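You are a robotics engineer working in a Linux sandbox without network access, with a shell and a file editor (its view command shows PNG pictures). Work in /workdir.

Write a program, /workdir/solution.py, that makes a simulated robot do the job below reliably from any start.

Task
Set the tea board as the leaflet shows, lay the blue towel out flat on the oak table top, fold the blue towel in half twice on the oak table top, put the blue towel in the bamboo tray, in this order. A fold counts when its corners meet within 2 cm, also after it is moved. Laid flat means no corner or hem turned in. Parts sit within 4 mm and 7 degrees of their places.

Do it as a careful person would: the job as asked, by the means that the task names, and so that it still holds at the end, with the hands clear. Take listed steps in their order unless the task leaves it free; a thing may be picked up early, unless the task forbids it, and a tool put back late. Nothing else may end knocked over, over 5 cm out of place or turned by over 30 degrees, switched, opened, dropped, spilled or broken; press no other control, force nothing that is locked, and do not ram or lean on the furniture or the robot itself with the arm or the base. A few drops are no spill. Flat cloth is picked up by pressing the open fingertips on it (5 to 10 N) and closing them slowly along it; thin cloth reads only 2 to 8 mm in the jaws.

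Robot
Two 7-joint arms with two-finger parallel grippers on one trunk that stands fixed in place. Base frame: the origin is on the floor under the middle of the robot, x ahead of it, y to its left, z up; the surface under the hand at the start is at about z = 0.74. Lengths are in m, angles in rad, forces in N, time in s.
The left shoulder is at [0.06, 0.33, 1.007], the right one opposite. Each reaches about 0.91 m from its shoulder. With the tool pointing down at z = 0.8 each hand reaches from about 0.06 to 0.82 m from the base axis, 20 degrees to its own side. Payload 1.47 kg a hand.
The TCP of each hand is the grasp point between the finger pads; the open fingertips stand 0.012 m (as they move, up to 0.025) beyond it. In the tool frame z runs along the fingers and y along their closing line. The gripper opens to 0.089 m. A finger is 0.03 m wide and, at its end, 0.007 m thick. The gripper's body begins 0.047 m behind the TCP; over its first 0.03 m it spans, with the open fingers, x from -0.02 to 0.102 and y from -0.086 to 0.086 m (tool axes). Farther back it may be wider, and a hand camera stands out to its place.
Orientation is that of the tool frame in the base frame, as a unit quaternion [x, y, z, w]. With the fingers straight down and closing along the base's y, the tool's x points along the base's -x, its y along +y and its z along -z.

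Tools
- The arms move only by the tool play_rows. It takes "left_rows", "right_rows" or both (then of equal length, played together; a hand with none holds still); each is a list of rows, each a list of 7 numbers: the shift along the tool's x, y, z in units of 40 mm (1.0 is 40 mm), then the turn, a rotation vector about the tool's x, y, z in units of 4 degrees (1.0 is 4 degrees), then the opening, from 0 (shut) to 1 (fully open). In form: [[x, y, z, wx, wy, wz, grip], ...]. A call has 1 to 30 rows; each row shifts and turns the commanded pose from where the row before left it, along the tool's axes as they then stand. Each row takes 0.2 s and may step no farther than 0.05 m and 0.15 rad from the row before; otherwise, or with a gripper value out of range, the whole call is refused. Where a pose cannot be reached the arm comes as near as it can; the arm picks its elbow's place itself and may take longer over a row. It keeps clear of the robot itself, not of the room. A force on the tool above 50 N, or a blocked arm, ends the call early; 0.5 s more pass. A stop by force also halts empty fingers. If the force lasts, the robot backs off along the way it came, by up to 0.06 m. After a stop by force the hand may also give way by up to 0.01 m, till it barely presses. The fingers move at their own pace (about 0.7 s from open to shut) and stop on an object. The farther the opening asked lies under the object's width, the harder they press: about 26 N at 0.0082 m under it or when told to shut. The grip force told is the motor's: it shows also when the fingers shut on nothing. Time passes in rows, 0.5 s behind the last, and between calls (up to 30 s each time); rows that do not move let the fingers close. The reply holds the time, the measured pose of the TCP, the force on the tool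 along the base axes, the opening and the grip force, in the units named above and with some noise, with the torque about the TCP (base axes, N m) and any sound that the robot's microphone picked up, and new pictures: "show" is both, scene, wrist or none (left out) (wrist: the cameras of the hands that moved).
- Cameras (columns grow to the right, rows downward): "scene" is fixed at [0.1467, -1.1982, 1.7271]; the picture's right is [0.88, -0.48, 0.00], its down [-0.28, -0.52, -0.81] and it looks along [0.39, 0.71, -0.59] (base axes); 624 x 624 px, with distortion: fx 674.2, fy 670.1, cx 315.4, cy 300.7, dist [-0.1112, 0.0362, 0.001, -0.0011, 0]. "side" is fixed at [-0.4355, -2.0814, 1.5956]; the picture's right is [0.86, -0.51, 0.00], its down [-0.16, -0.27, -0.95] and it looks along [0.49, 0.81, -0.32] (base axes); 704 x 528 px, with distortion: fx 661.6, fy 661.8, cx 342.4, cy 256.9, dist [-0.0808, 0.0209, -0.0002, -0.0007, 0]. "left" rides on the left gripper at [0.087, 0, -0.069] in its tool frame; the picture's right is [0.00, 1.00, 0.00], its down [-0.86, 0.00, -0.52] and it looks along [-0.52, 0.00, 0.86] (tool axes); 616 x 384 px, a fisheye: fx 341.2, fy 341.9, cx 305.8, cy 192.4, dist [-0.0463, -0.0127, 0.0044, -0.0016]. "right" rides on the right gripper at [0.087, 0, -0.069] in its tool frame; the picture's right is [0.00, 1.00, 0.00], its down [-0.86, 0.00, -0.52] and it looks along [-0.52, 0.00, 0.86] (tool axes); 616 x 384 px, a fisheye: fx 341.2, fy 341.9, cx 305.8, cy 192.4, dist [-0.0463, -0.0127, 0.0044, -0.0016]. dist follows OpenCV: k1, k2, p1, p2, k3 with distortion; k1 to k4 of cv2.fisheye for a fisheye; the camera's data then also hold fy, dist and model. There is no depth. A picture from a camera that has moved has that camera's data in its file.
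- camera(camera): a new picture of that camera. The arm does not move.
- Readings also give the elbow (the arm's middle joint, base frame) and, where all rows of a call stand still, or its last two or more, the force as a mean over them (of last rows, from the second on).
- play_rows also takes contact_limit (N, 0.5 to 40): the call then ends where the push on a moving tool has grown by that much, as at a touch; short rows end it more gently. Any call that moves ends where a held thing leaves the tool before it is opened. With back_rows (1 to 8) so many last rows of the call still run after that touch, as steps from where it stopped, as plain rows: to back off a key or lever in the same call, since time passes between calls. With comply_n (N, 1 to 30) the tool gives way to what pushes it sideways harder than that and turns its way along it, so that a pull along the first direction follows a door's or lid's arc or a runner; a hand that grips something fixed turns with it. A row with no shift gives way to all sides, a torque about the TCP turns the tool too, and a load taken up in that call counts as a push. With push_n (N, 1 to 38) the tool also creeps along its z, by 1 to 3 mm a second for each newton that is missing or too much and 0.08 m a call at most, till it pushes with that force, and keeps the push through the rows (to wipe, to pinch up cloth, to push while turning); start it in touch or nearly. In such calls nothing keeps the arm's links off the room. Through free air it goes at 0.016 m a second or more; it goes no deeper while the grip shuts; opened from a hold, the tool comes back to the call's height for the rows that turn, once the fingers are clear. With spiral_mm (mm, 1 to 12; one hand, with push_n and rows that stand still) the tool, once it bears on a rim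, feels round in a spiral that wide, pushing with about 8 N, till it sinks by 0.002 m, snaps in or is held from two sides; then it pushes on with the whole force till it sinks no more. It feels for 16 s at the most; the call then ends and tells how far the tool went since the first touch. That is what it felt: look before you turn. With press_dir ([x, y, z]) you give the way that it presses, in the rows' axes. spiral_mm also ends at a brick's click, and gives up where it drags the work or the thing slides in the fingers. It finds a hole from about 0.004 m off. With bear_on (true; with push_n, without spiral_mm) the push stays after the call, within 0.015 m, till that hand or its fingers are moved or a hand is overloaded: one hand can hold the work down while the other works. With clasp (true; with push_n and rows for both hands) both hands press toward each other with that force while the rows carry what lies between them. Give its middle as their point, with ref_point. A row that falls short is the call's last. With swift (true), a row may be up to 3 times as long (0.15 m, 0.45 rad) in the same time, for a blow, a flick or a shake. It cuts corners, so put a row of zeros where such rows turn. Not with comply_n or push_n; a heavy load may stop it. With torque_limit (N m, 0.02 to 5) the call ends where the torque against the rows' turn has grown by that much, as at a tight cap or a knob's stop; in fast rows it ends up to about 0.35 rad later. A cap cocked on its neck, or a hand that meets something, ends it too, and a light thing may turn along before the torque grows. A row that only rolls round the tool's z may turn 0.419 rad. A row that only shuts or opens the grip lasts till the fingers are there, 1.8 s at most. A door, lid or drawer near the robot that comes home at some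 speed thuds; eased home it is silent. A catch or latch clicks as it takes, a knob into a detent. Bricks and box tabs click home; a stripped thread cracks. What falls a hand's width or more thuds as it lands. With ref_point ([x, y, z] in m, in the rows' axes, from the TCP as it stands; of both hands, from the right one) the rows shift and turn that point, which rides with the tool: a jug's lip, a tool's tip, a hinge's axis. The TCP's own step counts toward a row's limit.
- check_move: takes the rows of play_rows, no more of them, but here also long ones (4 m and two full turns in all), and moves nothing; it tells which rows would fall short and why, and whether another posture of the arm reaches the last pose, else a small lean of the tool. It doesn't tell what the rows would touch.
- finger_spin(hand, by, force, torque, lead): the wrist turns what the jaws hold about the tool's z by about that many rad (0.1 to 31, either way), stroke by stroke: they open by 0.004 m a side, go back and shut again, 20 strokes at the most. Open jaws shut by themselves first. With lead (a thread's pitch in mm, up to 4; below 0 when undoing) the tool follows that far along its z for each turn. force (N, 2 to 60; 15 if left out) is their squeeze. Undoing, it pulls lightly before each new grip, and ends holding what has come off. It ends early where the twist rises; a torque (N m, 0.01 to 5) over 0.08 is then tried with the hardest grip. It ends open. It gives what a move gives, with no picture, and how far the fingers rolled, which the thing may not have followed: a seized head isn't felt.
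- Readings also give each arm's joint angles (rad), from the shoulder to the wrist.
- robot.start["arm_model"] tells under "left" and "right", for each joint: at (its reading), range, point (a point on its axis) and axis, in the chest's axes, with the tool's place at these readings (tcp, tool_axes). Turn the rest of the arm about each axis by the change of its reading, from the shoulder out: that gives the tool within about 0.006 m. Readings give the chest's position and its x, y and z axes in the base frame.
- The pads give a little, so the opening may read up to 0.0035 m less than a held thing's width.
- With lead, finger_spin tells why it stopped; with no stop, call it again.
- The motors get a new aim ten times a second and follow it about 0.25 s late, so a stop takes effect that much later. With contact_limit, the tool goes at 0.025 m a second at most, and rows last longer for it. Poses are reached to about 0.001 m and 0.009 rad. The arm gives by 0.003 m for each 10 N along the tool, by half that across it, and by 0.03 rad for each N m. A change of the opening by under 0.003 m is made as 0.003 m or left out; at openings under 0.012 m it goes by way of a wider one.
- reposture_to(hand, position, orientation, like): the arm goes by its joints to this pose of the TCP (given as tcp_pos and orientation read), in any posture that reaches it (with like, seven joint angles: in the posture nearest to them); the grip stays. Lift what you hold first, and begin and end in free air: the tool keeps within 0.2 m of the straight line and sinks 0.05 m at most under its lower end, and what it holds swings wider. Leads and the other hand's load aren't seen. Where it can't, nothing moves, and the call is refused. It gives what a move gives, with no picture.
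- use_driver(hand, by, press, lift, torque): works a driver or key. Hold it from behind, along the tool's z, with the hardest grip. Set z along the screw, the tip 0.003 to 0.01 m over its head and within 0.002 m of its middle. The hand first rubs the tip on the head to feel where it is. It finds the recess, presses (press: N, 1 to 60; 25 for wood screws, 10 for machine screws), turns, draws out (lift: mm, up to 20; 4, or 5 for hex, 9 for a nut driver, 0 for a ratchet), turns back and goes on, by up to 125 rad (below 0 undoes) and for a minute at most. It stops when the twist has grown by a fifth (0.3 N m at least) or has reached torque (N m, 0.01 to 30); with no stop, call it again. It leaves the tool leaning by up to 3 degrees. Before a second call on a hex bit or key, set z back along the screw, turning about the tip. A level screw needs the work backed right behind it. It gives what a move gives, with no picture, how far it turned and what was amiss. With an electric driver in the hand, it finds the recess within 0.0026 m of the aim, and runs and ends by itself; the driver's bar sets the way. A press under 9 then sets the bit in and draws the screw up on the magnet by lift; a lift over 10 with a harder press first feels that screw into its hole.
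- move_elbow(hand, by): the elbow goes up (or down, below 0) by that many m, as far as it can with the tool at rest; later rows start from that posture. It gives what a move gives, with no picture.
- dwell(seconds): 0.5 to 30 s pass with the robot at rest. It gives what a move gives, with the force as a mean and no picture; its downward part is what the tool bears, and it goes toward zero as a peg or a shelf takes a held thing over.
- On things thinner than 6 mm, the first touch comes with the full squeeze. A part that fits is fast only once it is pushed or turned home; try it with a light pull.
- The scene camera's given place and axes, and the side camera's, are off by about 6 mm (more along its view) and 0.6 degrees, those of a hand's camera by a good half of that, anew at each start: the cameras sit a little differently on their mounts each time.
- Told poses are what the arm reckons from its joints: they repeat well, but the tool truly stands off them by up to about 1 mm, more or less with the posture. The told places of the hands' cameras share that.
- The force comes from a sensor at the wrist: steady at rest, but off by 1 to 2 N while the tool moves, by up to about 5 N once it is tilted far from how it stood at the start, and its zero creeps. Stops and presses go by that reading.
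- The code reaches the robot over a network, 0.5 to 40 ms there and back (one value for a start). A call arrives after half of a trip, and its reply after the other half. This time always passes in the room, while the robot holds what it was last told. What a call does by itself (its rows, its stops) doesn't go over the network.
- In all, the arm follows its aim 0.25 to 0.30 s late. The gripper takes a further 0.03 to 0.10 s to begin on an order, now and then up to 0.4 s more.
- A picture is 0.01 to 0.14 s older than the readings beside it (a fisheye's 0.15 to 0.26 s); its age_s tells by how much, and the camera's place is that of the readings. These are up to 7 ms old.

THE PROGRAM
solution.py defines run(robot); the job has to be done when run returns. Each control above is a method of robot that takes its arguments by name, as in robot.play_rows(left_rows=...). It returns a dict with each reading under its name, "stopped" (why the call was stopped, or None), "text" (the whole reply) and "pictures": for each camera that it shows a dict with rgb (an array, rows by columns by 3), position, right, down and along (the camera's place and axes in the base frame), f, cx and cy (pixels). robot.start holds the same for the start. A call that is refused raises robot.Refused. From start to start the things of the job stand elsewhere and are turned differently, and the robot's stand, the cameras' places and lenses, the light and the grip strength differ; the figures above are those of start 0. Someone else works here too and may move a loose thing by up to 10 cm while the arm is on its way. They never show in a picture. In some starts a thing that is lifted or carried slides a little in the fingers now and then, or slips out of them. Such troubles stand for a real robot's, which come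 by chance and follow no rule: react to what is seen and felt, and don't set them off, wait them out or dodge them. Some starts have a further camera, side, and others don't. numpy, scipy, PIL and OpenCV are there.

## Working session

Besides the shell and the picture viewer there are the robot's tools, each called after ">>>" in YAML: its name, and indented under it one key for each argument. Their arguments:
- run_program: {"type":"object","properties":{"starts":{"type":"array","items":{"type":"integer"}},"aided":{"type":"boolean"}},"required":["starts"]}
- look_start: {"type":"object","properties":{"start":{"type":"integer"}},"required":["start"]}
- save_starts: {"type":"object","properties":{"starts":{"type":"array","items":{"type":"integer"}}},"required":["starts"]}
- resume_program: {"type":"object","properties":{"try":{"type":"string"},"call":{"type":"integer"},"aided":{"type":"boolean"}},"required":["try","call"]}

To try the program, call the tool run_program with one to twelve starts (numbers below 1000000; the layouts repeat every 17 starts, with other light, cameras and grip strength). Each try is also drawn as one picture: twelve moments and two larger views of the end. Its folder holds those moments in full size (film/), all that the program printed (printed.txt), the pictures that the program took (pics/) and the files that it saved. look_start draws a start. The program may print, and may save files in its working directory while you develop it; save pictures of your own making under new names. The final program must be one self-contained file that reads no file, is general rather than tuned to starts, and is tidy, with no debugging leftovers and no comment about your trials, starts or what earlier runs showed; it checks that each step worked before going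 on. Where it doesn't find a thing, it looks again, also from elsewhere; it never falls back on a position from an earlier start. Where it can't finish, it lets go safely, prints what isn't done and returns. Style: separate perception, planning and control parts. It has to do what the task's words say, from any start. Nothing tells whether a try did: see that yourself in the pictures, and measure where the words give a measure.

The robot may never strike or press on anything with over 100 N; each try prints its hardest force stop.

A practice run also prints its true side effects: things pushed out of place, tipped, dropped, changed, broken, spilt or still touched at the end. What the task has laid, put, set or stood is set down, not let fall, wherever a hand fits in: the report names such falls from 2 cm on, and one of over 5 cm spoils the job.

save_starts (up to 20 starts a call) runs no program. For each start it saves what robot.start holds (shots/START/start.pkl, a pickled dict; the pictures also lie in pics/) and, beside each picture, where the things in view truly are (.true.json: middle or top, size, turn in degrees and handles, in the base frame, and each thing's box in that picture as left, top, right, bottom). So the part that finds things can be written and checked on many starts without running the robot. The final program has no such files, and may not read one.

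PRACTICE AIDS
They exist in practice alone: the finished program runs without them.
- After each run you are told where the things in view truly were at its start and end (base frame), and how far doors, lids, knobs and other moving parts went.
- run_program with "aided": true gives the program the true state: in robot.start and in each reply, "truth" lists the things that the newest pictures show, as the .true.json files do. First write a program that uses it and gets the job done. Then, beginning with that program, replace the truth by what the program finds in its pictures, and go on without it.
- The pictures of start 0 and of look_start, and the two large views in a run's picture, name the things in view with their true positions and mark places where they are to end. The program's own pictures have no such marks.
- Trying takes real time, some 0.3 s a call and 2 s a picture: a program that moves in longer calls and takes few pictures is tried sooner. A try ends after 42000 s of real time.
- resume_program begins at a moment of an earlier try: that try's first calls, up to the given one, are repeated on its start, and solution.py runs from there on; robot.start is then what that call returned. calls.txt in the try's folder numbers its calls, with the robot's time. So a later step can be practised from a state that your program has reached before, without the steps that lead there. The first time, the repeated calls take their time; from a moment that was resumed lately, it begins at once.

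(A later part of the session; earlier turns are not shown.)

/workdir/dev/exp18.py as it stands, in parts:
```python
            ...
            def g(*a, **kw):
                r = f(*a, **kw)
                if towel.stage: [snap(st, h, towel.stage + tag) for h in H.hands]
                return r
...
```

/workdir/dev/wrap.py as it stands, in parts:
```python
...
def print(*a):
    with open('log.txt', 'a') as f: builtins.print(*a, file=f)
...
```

```bash
cd /workdir; cat > dev/sum.py <<'EOF'
"""compact history of the towel stage: sum.py RUN [starts]"""
import sys, glob, re
runs = sorted(glob.glob('/workdir/runs/%s_start*' % sys.argv[1]), key=lambda r: int(r.split('start')[1]))
for r in runs:
    if sys.argv[2:] and r.split('start')[1] not in sys.argv[2:]: continue
    out = []
    for l in open(r + '/log.txt'):
        if l.startswith('LOOK'):
            w = l.split(); g = re.search(r'gaps \[(.*?)\] rag (\d+)', l)
            out.append('[%s a%s%s%s]' % (w[2], w[8][1:] if w[8][0] == '0' else w[8], ' O' if ' open 1 flat 0' in l else ' F' if 'flat 1' in l else '', ' g%d r%s' % (max(map(int, g.group(1).split())), g.group(2)) if g and float(w[8]) > .85 else ''))
        elif l.startswith('  TAKE'): out.append(('2' if l.count("': (") == 2 else '1') + ('' if 'TAKE True' in l else 'x'))
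        elif l.startswith('    still_there False'): out.append('moved')
        elif l.startswith('    smooth'): out.append('s')
        elif l.startswith('    hang False'): out.append('HANGFAIL')
        elif l.startswith('    lay_down False'): out.append('LAYFAIL')
        elif l.startswith(('FOLD', 'STOW')): out.append('\n   <%s>' % ' '.join(l.split()[:3]))
    print('==', r.split('start')[1], ' '.join(out))
EOF
python3 dev/sum.py 028
```

```text
== 408 [141 a.29] 2 [156 a.63] 2 [173 a.84] 2 [189 a.97 O g10 r8] s [197 a.99 O g9 r6] s [205 a1.01 O g15 r11] s [214 a.99 F g7 r5] 2 [234 a.50] 
   <FOLD1 True 18.4> 1 [262 a.27] 
   <FOLD2 True 18.7> [275 a.26] 
   <STOWED True 12.4> 1 [293 a.26] [333 a.26] 2x 1 [345 a.29] 2 [360 a.55] 2 [375 a.74] 2 [390 a.99 O g11 r9] s [397 a.99 O g14 r10] s [404 a1.00 O g9 r6] s [411 a1.01 F g5 r3] 2 [431 a.50] 
   <FOLD1 True 4.6> 1
== 426 [120 a.26] 2 [135 a.45] 2 [151 a.96 O g7 r9] s [158 a.97 O g9 r7] s [165 a.99 F g5 r3] 2 [185 a.46] 
   <FOLD1 True 9.7> 1 LAYFAIL [220 a.28] 
   <FOLD2 False 143.5> 1 [233 a.40] 2 [251 a.54] 2 [267 a.50] 2 [283 a.89 g24 r17] 2 [299 a.84] 2 [315 a.83] 2 [331 a.91 g20 r16] 2 [347 a.97 O g6 r9] s [356 a.98 O g8 r7] s [364 a.98 F g7 r6] 2 [385 a.47] 
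   <FOLD1 True 28.6> 1 LAYFAIL
== 444 [120 a.28] 2 [135 a.80] 2 [150 a.91 g22 r18] 2 [165 a.98 F g7 r5] s [172 a.99 F g6 r5] s [181 a1.00 F g6 r5] 2 [201 a.51] 
   <FOLD1 True 5.1> 1 [231 a.26] 
   <FOLD2 True 9.9> [245 a.26] 
   <STOWED True 7.3> 1 [261 a.33] 2 [276 a.50] 2 [291 a.79] 2 [306 a.97 O g14 r10] s [313 a.98 O g10 r7] s [321 a.98 O g8 r6] s [328 a.99 F g3 r5] 2 [348 a.48] 
   <FOLD1 True 17.5> 1 [378 a.28] 
   <FOLD2 True 46.3> [392 a.26] 
   <STOWED True 28.1>
== 462 [112 a.23] 2 [127 a.45] 2 [143 a.79] [156 a.79] 2x [168 a.79] 2x [184 a.79] 2x 1 [198 a.40] [238 a.40] 2x [278 a.40] 2x [318 a.40] 2x moved [322 a.40] 1x 1 [335 a.35] 1 [347 a.39] 1 [360 a.40] 1 [372 a.28] 2 [387 a.50] 2 HANGFAIL [402 a.32] 2 [418 a.44] [430 a.43] 1x 2 [446 a.63] 2 [464 a.85] 2
== 480 [109 a.26] 2 [124 a.30] 2 [141 a.50] 2 [159 a.63] 2 [175 a.90 g13 r11] 2 [190 a.97 O g6 r9] s [197 a.96 O g6 r6] s [206 a.97 O g7 r10] 2 HANGFAIL [221 a.74] 2 HANGFAIL [234 a.76] 1 HANGFAIL [247 a.76] 2 HANGFAIL [262 a.52] 2 HANGFAIL [277 a.46] 1 [290 a.44] 2 HANGFAIL [305 a.33] 2 [320 a.43] 1 [332 a.39] 2 [347 a.74] 2 [362 a.89 g16 r11] 2
== 500 [142 a.22] 2 [157 a.32] 2 [174 a.54] 2 [189 a.94 g8 r12] 2 [204 a.97 O g6 r12] s [211 a.99 O g14 r10] s [218 a1.00 g12 r8] 2 [233 a.98 O g8 r8] s [240 a.99 O g11 r9] s [249 a.99 O g8 r15] 2 [264 a.97 O g8 r13] s [273 a1.00 F g6 r7] s [280 a1.01 F g6 r6] 2 [300 a.49] 
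   <FOLD1 True 26.8> 1 [329 a.29] 
   <FOLD2 True 57.3> [344 a.28] 
   <STOWED False 35.6>
== 519 [111 a.26] 2 [126 a.65] 2 [141 a.78] 2 [157 a.96 O g9 r14] s [164 a.97 O g6 r9] s [171 a.99 F g6 r5] 2 [191 a.50] 
   <FOLD1 True 10.7> 1 [219 a.28] 
   <FOLD2 True 37.8> [234 a.27] 
   <STOWED True 35.2> 1 [248 a.27] 2 [264 a.37] [277 a.37] 2x 2 [293 a.40] 2 [308 a.41] 1 [320 a.40] 2 HANGFAIL [335 a.26] 2 [350 a.31] 1
== 538 [146 a.25] 2 [163 a.37] 2 [180 a.84] 2 [195 a.97 F g4 r5] s [202 a.99 O g4 r9] s [211 a1.00 F g5 r6] 2 [231 a.51] 
   <FOLD1 True 4.6> 1 [260 a.29] 
   <FOLD2 True 33.3> [275 a.28] 
   <STOWED True 35.2> 1 [292 a.46] 2 [308 a.70] 2 HANGFAIL [324 a.59] 2 [339 a.92 g6 r20] 2 [355 a.95 O g3 r7] s [362 a.96 O g5 r11] s [370 a.95 O g5 r14] 2 [387 a.91 g35 r24] 2 [403 a.96 O g13 r10] s [410 a.97 O g12 r10] s [418 a.97 O g13 r11] s [425 a.98 O g14 r10] s [432 a.97 O g5 r9] 2
== 556 [121 a.26] 2 [138 a.65] 2 [156 a.93 O g8 r12] s [163 a.94 O g10 r12] s [170 a.94 g13 r11] 2 [185 a.97 O g5 r7] s [192 a.99 F g5 r6] s [201 a.99 F g6 r7] 2 [221 a.51] 
   <FOLD1 True 4.6> 1 [249 a.26] 
   <FOLD2 True 16.7> [264 a.26] 
   <STOWED True 14.1> 1 [279 a.24] 1 [292 a.44] 2 [307 a.73] 2 [322 a.88 g23 r16] 2 [337 a.95 O g18 r12] s [344 a.97 O g8 r7] s [352 a.97 O g7 r6] 2 [368 a.93 g25 r18] 2 [383 a.95 O g4 r7] s [390 a.98 O g5 r8] s [397 a.99 F g5 r6] 2 [417 a.49] 
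   <FOLD1 True 13.2> 1
== 574 [109 a.30] 2 [124 a.82] 2 [140 a.99 F g4 r4] s [147 a1.00 F g4 r4] s [155 a1.01 F g3 r2] 2 [175 a.49] 
   <FOLD1 True 8.6> 1 [204 a.33] 
   <FOLD2 False 168.2> 1 [217 a.35] moved [224 a.35] 2x 2 [242 a.51] 2 [258 a.51] 2 [274 a.42] 1 HANGFAIL [286 a.42] 2 [302 a.69] 2 HANGFAIL [319 a.38] 2 [337 a.42] 1 [351 a.44] 2 [367 a.66] 2
== 593 [109 a.26] 1 [121 a.52] 2 [138 a.71] 2 [154 a.88 g48 r39] 2 [169 a.90 g38 r27] 2 HANGFAIL [184 a.48] 2 HANGFAIL [199 a.35] 1 [211 a.54] 2 [226 a.66] 2 [241 a.93 O g13 r9] s [248 a.95 O g12 r10] s [255 a.97 O g11 r11] s [262 a.98 O g8 r6] s [269 a.96 O g8 r5] 2 [284 a.95 O g12 r13] s [291 a.96 O g15 r14] s [298 a.97 O g16 r15] s [305 a1.00 O g10 r9] s [312 a1.00 O g10 r7] 2 [328 a.97 O g10 r12] s [335 a.99 O g10 r15] s [344 a1.00 O g10 r7] s [351 a1.00 O g9 r6] 2 [371 a.51] 
   <FOLD1 True 25.3> 1 [399 a.27] 
   <FOLD2 True 27.0>
== 611 [109 a.22] 2 [124 a.50] 2 [141 a.93 O g11 r11] s [148 a.92 g14 r9] 2 [163 a.95 O g5 r10] s [170 a.95 O g5 r9] s [178 a.96 O g6 r14] moved [184 a.96 O g5 r14] 2x 2 [199 a.96 g22 r17] 2 [214 a.93 O g9 r7] s [221 a.95 O g10 r8] s [229 a.95 O g10 r12] s [237 a.96 O g20 r15] s [244 a.92 g15 r12] 2 [259 a.97 O g4 r6] s [266 a.98 O g5 r13] s [274 a.99 O g5 r13] 1 [286 a.47] 2 [303 a.54] 2 [320 a.55] 2 [336 a.94 g32 r24] 2 [352 a.90 g33 r25] 2
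```

```bash
cd /workdir; cat dev/states.py; cat dev/mont.py; cat dev/tr.py
```

```text
exec(open('/workdir/dev/lib.py').read())
def ortho(f, m, half=0.21, res=0.0018):
    v = load(f); t = [t for t in m['truth'] or [] if 'towel' in t['name']]
    n = int(2 * half / res); a = half - np.arange(n) * res
    if t: t = t[0]; C = np.array(t['own_corners']); c = np.array(t['centre'][:2])
    else:
        C = np.zeros((0, 3)); c = Cloth(v, .74, v.place[:2]).middle
    g = c + np.stack(np.meshgrid(a, a, indexing='ij'), -1)     # x up, y left
    im = v.sample(at(g, 0.742), v.rgb)[0][..., ::-1].astype(np.uint8).copy()
    px = lambda p: (int(round((half - (p[1] - c[1])) / res)), int(round((half - (p[0] - c[0])) / res)))
    for i, p in enumerate(v.slide_to(C, 0.742)):
        cv2.circle(im, px(p), 3, (0, 0, 255), 1); cv2.putText(im, str(i), (px(p)[0] + 4, px(p)[1]), 0, 0.4, (0, 255, 255), 1)
    cv2.putText(im, '%s %d %.2f' % (f.split('start')[1].split('/')[0], m['call'], t['lies_open'] if t else 0), (2, 12), 0, 0.4, (255, 255, 255), 1)
    return im, px, v
def looks(run):
    L = [(f, m) for f, m in metas(run) if 'look' in m['who']]
    return [(f, m) for (f, m), nx in zip(L, L[1:] + [None]) if nx is None or nx[1]['call'] - m['call'] > 3]
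def takes(run):
    import re
    out, call = {}, None
    for l in open(f'/workdir/runs/{run}/log.txt'):
        if l.startswith('LOOK'): call = int(l.split()[2])
        if l.startswith('  TAKE'): out[call] = (l.split()[1] == 'True', eval(l[l.index('{'):l.rindex('}') + 1]))
    return out
if __name__ == '__main__':
    ims = []
    for s in sys.argv[2:]:
        run = f'{sys.argv[1]}_start{s}'; T = takes(run)
        for f, m in looks(run):
            im, px, _ = ortho(f, m)
            if m['call'] in T:
                ok, holds = T[m['call']]
                for h, (p, d, *_) in holds.items():
                    p = np.array(p); w = heading(math.radians(d))
                    cv2.line(im, px(p - .012 * w), px(p + .036 * w), (0, 255, 0) if ok else (0, 0, 255), 1); cv2.putText(im, h[0], px(p - .022 * w), 0, .4, (0, 255, 0), 1)
            ims.append(im)
        ims += [ims[0] * 0] * (-len(ims) % 8)
    cv2.imwrite('/tmp/a.png', np.vstack([np.hstack(ims[i:i + 8]) for i in range(0, len(ims), 8)]))
import cv2,numpy as np,sys
def mont(paths,out,cols=3,w=616,h=384):
    ims=[]
    for p in paths:
        i=cv2.imread(p) if isinstance(p,str) else p
        s=min(w/i.shape[1],h/i.shape[0]); i=cv2.resize(i,None,fx=s,fy=s,interpolation=cv2.INTER_CUBIC if s>1 else cv2.INTER_AREA)
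        c=np.zeros((h,w,3),np.uint8); c[:i.shape[0],:i.shape[1]]=i[:h,:w]
        if isinstance(p,str): cv2.putText(c,p.split('/')[-1][:-4],(4,14),0,0.5,(0,255,255),1)
        ims.append(c)
    while len(ims)%cols: ims.append(np.zeros_like(ims[0]))
    cv2.imwrite(out,np.vstack([np.hstack(ims[i:i+cols]) for i in range(0,len(ims),cols)]))
if __name__=='__main__':
    mont(sys.argv[4:],'/tmp/a.png',int(sys.argv[1]),int(sys.argv[2]),int(sys.argv[3]))
import sys, re, numpy as np
run, a, b = sys.argv[1], int(sys.argv[2]), int(sys.argv[3])
L = open(f'/workdir/runs/{run}/trace.txt').read().split('\n'); last = None
for l, nx in zip(L, L[1:]):
    if not l[:1].isdigit() or not a <= int(l.split()[0]) <= b or ' camera ' in l or 'travel' in l: continue
    w = l.split(); s = '%s %-9s' % (w[0], w[3].split('/')[-1])
    for h, p, F, op in re.findall(r'\| (\w) (\[.*?\]) F(\[.*?\]) op([\d.]+)', l):
        s += ' %s(%d %d %d) F%.0f op%.1f' % (h, *(np.array(eval(p)) * 1000 - [0, 0, 740]), eval(F)[2], float(op) * 1000)
    if nx.startswith('   '):
        C = np.array(eval(nx[nx.index('[['):nx.index(']]') + 2])) * 1000 - [0, 0, 740]
        t = ' '.join('(%d %d %d)' % tuple(np.round(c)) for c in C) + ' top%d' % round(float(nx.split()[-1]) * 1000 - 740)
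        if t == last and 'stopped' not in l and '!!' not in l and 'jaws' not in l: continue
        s += ' | ' + t; last = t
    if 'stopped' in l: s += ' STOP ' + l[l.index('stopped'):][8:60]
    if '!!' in l: s += ' ' + l[l.index('!!'):][:140]
    print(s)
```

```bash
cd /workdir; python3 dev/ears.py 028 2>&1 | grep -v hung | cut -c1-140 | head -190
```

```text
== 028_start408
  TAKE ['c1@66', 'c3@50'] 
  TAKE ['c0@61', 'c3@55'] 
  TAKE ['c1@51', 'c2@54'] 
   look 189  0/z1 /g4   6/z1 /g8   6/z2 /g2   1/z1 /g1  top 755 sides [291, 286, 290, 290]
    smooth ['c1@59'] ['-3']
   look 197  1/z1 /g4   6/z1 /g9   6/z2 /g3   1/z1 /g1  top 755 sides [294, 291, 289, 291]
    smooth ['c2@66'] ['-7']
   look 205  3/z1 /g6  14/z1 /g14  2/z1 /g0   1/z1 /g1  top 749 sides [290, 295, 294, 291]
    smooth ['c1@37'] ['42']
   look 214  1/z1 /g4   2/z-5/g5   5/z-7/g0   2/z1 /g0  top 747 sides [294, 294, 290, 291]
  TAKE ['c1@148', 'c2@146'] 
== 028_start426
  TAKE ['c1@3', 'c3@49'] 
  TAKE ['c0@37', 'c3@55'] 
   look 151  5/z3 /g7   0/z1 /g3   1/z1 /g2   8/z1 /g2  top 755 sides [284, 284, 291, 283]
    smooth ['c0@57'] ['-175']
   look 158  5/z1 /g9   1/z1 /g3   0/z1 /g1   8/z1 /g1  top 755 sides [290, 284, 291, 287]
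    smooth ['c3@67'] ['-174']
   look 165  2/z1 /g4   1/z1 /g4   5/z1 /g2   3/z1 /g1  top 750 sides [290, 287, 292, 294]
  TAKE ['c1@145', 'c3@145'] 
== 028_start444
  TAKE ['c2@35', 'c3@37'] 
  TAKE ['c1@33', 'c0@30'] 
  TAKE ['c2@39', 'c3@38'] 
   look 165 12/z15/g6   2/z1 /g4   1/z3 /g2   3/z1 /g4  top 755 sides [291, 287, 287, 280]
    smooth ['c2@53'] ['-1']
   look 172 11/z15/g6   3/z1 /g5   2/z1 /g4   3/z1 /g3  top 755 sides [290, 291, 287, 280]
    smooth ['c3@52'] ['-4']
   look 181 12/z15/g6   2/z1 /g4   1/z1 /g3   1/z1 /g3  top 755 sides [290, 289, 294, 284]
  TAKE ['c1@145', 'c0@138'] 
== 028_start462
  TAKE ['c1@46', 'c3@27'] 
  TAKE ['c2@53', 'c3@45'] 
  TAKE ['c2@52'] 
  TAKE ['c0@48'] 
  TAKE ['c2@47'] 
  TAKE ['c2@35'] 
  TAKE ['c2@29'] 
  TAKE ['c0@30', 'c2@20'] 
  TAKE ['c3@36', 'c2@32'] 
  TAKE ['c0@50', 'c3@77'] 
  TAKE ['c0@54', 'c3@49'] 
  TAKE ['c1@118', 'c3@56'] 
  TAKE ['c1@30', 'c0@54'] 
== 028_start480
  TAKE ['c1@21', 'c3@35'] 
  TAKE ['c1@31', 'c3@20'] 
  TAKE ['c0@53', 'c2@47'] 
  TAKE ['c0@48', 'c1@51'] 
  TAKE ['c0@35', 'c1@46'] 
   look 190  3/z1 /g4   5/z1 /g1   4/z1 /g5   4/z1 /g5  top 756 sides [282, 281, 291, 289]
    smooth ['c0@47'] ['0']
   look 197  5/z1 /g3   4/z1 /g1   4/z1 /g4   4/z1 /g5  top 756 sides [280, 278, 289, 289]
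    smooth ['c1@55'] ['-3']
   look 206  5/z2 /g7  14/z1 /g0   3/z1 /g4   4/z1 /g5  top 755 sides [276, 287, 290, 287]
  TAKE ['c3@55', 'c2@51'] 
  TAKE ['c0@51', 'c1@50'] 
  TAKE ['c0@53'] 
  TAKE ['c0@51', 'c1@48'] 
  TAKE ['c0@53', 'c3@31'] 
  TAKE ['c2@39'] 
  TAKE ['c1@71', 'c0@49'] 
  TAKE ['c1@22', 'c0@49'] 
  TAKE ['c2@16'] 
  TAKE ['c2@40', 'c3@26'] 
  TAKE ['c1@51', 'c0@54'] 
  TAKE ['c1@46', 'c0@61'] 
== 028_start500
  TAKE ['c1@20', 'c3@61'] 
  TAKE ['c1@27', 'c3@41'] 
  TAKE ['c2@41', 'c3@47'] 
  TAKE ['c1@42', 'c0@40'] 
   look 204 10/z7 /g1   7/z1 /g5   4/z1 /g5   3/z1 /g4  top 752 sides [273, 287, 298, 294]
    smooth ['c1@51'] ['-179']
   look 211  5/z7 /g0  20/z1 /g13  3/z1 /g5   3/z1 /g3  top 754 sides [279, 276, 297, 293]
    smooth ['c0@53'] ['-177']
   look 218  1/z4 /g1  19/z1 /g11  2/z2 /g4   1/z1 /g3  top 754 sides [282, 274, 297, 295]
  TAKE ['c2@41', 'c3@37'] 
   look 233  1/z5 /g1   6/z1 /g8   7/z2 /g8   9/z1 /g4  top 755 sides [289, 282, 294, 288]
    smooth ['c2@46'] ['-3']
   look 240  0/z5 /g1   5/z1 /g6  10/z1 /g12 11/z1 /g4  top 755 sides [287, 288, 293, 287]
    smooth ['c3@55'] ['-8']
   look 249  1/z5 /g0   5/z1 /g6   6/z1 /g8  18/z1 /g0  top 755 sides [291, 288, 290, 294]
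  TAKE ['c1@39', 'c0@42'] 
   look 264 11/z6 /g2  13/z1 /g7   3/z1 /g6   5/z1 /g7  top 755 sides [274, 276, 298, 292]
    smooth ['c1@40'] ['-178']
   look 273  4/z3 /g2  17/z27/g2   8/z1 /g5   4/z1 /g6  top 767 sides [282, 278, 297, 292]
    smooth ['c0@52'] ['-176']
   look 280  0/z3 /g0  15/z27/g1   4/z1 /g4   4/z1 /g6  top 768 sides [284, 277, 297, 292]
  TAKE ['c1@132', 'c3@146'] 
== 028_start519
  TAKE ['c1@52', 'c3@51'] 
  TAKE ['c1@94', 'c0@51'] 
  TAKE ['c3@28', 'c0@51'] 
   look 157 13/z1 /g4   3/z1 /g5   5/z1 /g5   6/z1 /g8  top 756 sides [285, 288, 286, 277]
    smooth ['c3@37'] ['-14']
   look 164 15/z1 /g3   4/z1 /g5   5/z1 /g5   5/z1 /g4  top 756 sides [285, 288, 294, 279]
    smooth ['c0@58'] ['-17']
   look 171  5/z1 /g4   4/z1 /g6   3/z1 /g5   2/z1 /g2  top 748 sides [290, 287, 293, 288]
  TAKE ['c3@146', 'c1@144'] 
== 028_start538
  TAKE ['c1@38', 'c3@30'] 
  TAKE ['c0@50', 'c2@122'] 
  TAKE ['c1@53', 'c0@38'] 
   look 195  2/z12/g1  12/z1 /g4   4/z1 /g5   0/z1 /g2  top 756 sides [281, 289, 292, 291]
    smooth ['c1@58'] ['178']
   look 202  5/z12/g1   2/z1 /g4   3/z1 /g4   2/z1 /g3  top 756 sides [285, 296, 293, 289]
    smooth ['c0@50'] ['-178']
   look 211  1/z7 /g0   5/z1 /g4   3/z1 /g3   1/z1 /g3  top 749 sides [288, 296, 293, 292]
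  TAKE ['c1@149', 'c0@145'] 
== 028_start556
  TAKE ['c1@42', 'c3@41'] 
  TAKE ['c0@39', 'c3@62'] 
   look 156  5/z19/g6   6/z1 /g8   9/z11/g4   6/z1 /g3  top 763 sides [281, 286, 271, 276]
    smooth ['c0@47'] ['167']
   look 163 12/z12/g9   6/z1 /g8   9/z11/g5   6/z1 /g4  top 763 sides [280, 286, 271, 278]
    smooth ['c3@77'] ['169']
  TAKE ['c1@41', 'c2@35'] 
   look 185  8/z14/g5   1/z1 /g1   2/z2 /g0   6/z2 /g3  top 755 sides [279, 295, 290, 283]
    smooth ['c1@53'] ['1']
   look 192  7/z14/g4   4/z1 /g4   0/z3 /g1   7/z2 /g3  top 754 sides [286, 296, 289, 286]
    smooth ['c2@52'] ['-3']
   look 201  7/z13/g5   0/z1 /g1   3/z1 /g4   4/z2 /g2  top 753 sides [283, 295, 296, 286]
  TAKE ['c0@142', 'c2@149'] 
== 028_start574
  TAKE ['c2@53', 'c3@34'] 
  TAKE ['c2@51', 'c3@50'] 
   look 140  2/z8 /g0   2/z1 /g3   3/z2 /g1   2/z1 /g1  top 751 sides [292, 290, 291, 293]
    smooth ['c2@62'] ['1']
   look 147  2/z8 /g0   3/z1 /g4   2/z1 /g3   4/z1 /g1  top 750 sides [293, 293, 295, 291]
    smooth ['c3@65'] ['-3']
   look 155  3/z8 /g0   2/z1 /g3   1/z1 /g1   0/z1 /g1  top 748 sides [293, 289, 297, 295]
  TAKE ['c1@146', 'c3@149'] 
== 028_start593
  TAKE ['c3@36'] 
  TAKE ['c1@54', 'c0@93'] 
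  TAKE ['c2@53', 'c3@30'] 
  TAKE ['c2@48', 'c3@43'] 
  TAKE ['c2@49', 'c3@44'] 
  TAKE ['c1@50', 'c0@53'] 
  TAKE ['c1@49'] 
  TAKE ['c1@51', 'c2@93'] 
  TAKE ['c0@53', 'c3@44'] 
   look 241 21/z1 /g4  23/z1 /g11 10/z4 /g7  22/z1 /g1  top 765 sides [245, 271, 268, 256]
    smooth ['c0@42'] ['180']
   look 248  8/z1 /g3  23/z1 /g11  8/z4 /g6  19/z1 /g0  top 756 sides [271, 271, 267, 267]
    smooth ['c3@34'] ['-176']
   look 255  1/z1 /g0  22/z1 /g11  6/z6 /g2  19/z1 /g3  top 755 sides [271, 271, 276, 274]
    smooth ['c1@25'] ['45']
   look 262  2/z1 /g3  13/z1 /g7   7/z4 /g4  22/z1 /g8  top 754 sides [284, 274, 275, 275]
    smooth ['c1@34'] ['46']
   look 269  3/z1 /g5   8/z1 /g0   6/z4 /g4  21/z1 /g8  top 755 sides [289, 270, 275, 270]
  TAKE ['c1@43', 'c2@52'] 
   look 284  2/z1 /g3  22/z1 /g12 14/z2 /g0  24/z1 /g10 top 759 sides [287, 256, 278, 277]
    smooth ['c1@51'] ['0']
   look 291  2/z1 /g3  22/z1 /g15 18/z1 /g0  24/z1 /g9  top 756 sides [287, 263, 274, 277]
    smooth ['c2@67'] ['-6']
   look 298  2/z1 /g3  23/z1 /g14  5/z1 /g4  22/z1 /g7  top 755 sides [283, 265, 277, 276]
    smooth ['c1@33'] ['46']
   look 305  2/z1 /g2   1/z1 /g2   7/z2 /g0  24/z1 /g9  top 751 sides [294, 292, 276, 277]
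    smooth ['c3@23'] ['-135']
   look 312  2/z1 /g1   1/z1 /g1   5/z1 /g0  23/z1 /g9  top 749 sides [293, 292, 280, 278]
  TAKE ['c1@55', 'c2@48'] 
   look 328  1/z1 /g3   9/z1 /g0  16/z1 /g1  22/z1 /g9  top 756 sides [292, 285, 278, 278]
    smooth ['c1@66'] ['-2']
   look 335  1/z1 /g2   8/z1 /g9  18/z1 /g0  22/z1 /g10 top 756 sides [294, 289, 276, 278]
    smooth ['c2@65'] ['-7']
   look 344  1/z1 /g3   1/z1 /g1   1/z1 /g2  21/z1 /g9  top 748 sides [290, 294, 279, 277]
    smooth ['c3@25'] ['-135']
   look 351  2/z1 /g2   0/z1 /g3   3/z2 /g1  21/z1 /g8  top 748 sides [293, 293, 279, 278]
  TAKE ['c0@147', 'c3@130'] 
== 028_start611
  TAKE ['c1@45', 'c3@49'] 
  TAKE ['c0@41', 'c3@30'] 
   look 141 11/z7 /g10  8/z1 /g11  8/z1 /g8   9/z7 /g7  top 759 sides [275, 291, 269, 260]
    smooth ['c0@39'] ['173']
  TAKE ['c1@40', 'c2@40'] 
   look 163  3/z2 /g2  13/z1 /g1   4/z4 /g2   7/z8 /g4  top 755 sides [285, 290, 287, 279]
    smooth ['c1@59'] ['1']
   look 170  2/z2 /g3  12/z1 /g1   7/z3 /g3   7/z9 /g4  top 756 sides [286, 290, 286, 281]
    smooth ['c2@59'] ['-3']
   look 178  1/z1 /g2  17/z1 /g2   1/z1 /g3   8/z7 /g6  top 756 sides [285, 289, 293, 281]
   look 184  1/z1 /g2  17/z1 /g1   2/z1 /g3   6/z7 /g5  top 756 sides [285, 289, 293, 281]
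  TAKE ['c0@43', 'c3@36'] 
   look 199 10/z7 /g9  35/z1 /g22  3/z3 /g4  10/z1 /g7  top 758 sides [250, 282, 282, 278]
  TAKE ['c1@34', 'c2@35'] 
   look 214  3/z18/g1  17/z1 /g9   6/z4 /g3   6/z1 /g7  top 762 sides [253, 287, 284, 278]
    smooth ['c1@44'] ['-4']
   look 221  6/z6 /g3  22/z1 /g10  9/z4 /g6   6/z1 /g7  top 756 sides [252, 288, 285, 288]
```

```bash
cd /workdir; python3 dev/states.py 028 611 593 500; python3 -c "
import cv2; i=cv2.imread('/tmp/a.png'); print(i.shape)"
```

```text
(2097, 1864, 3)
```

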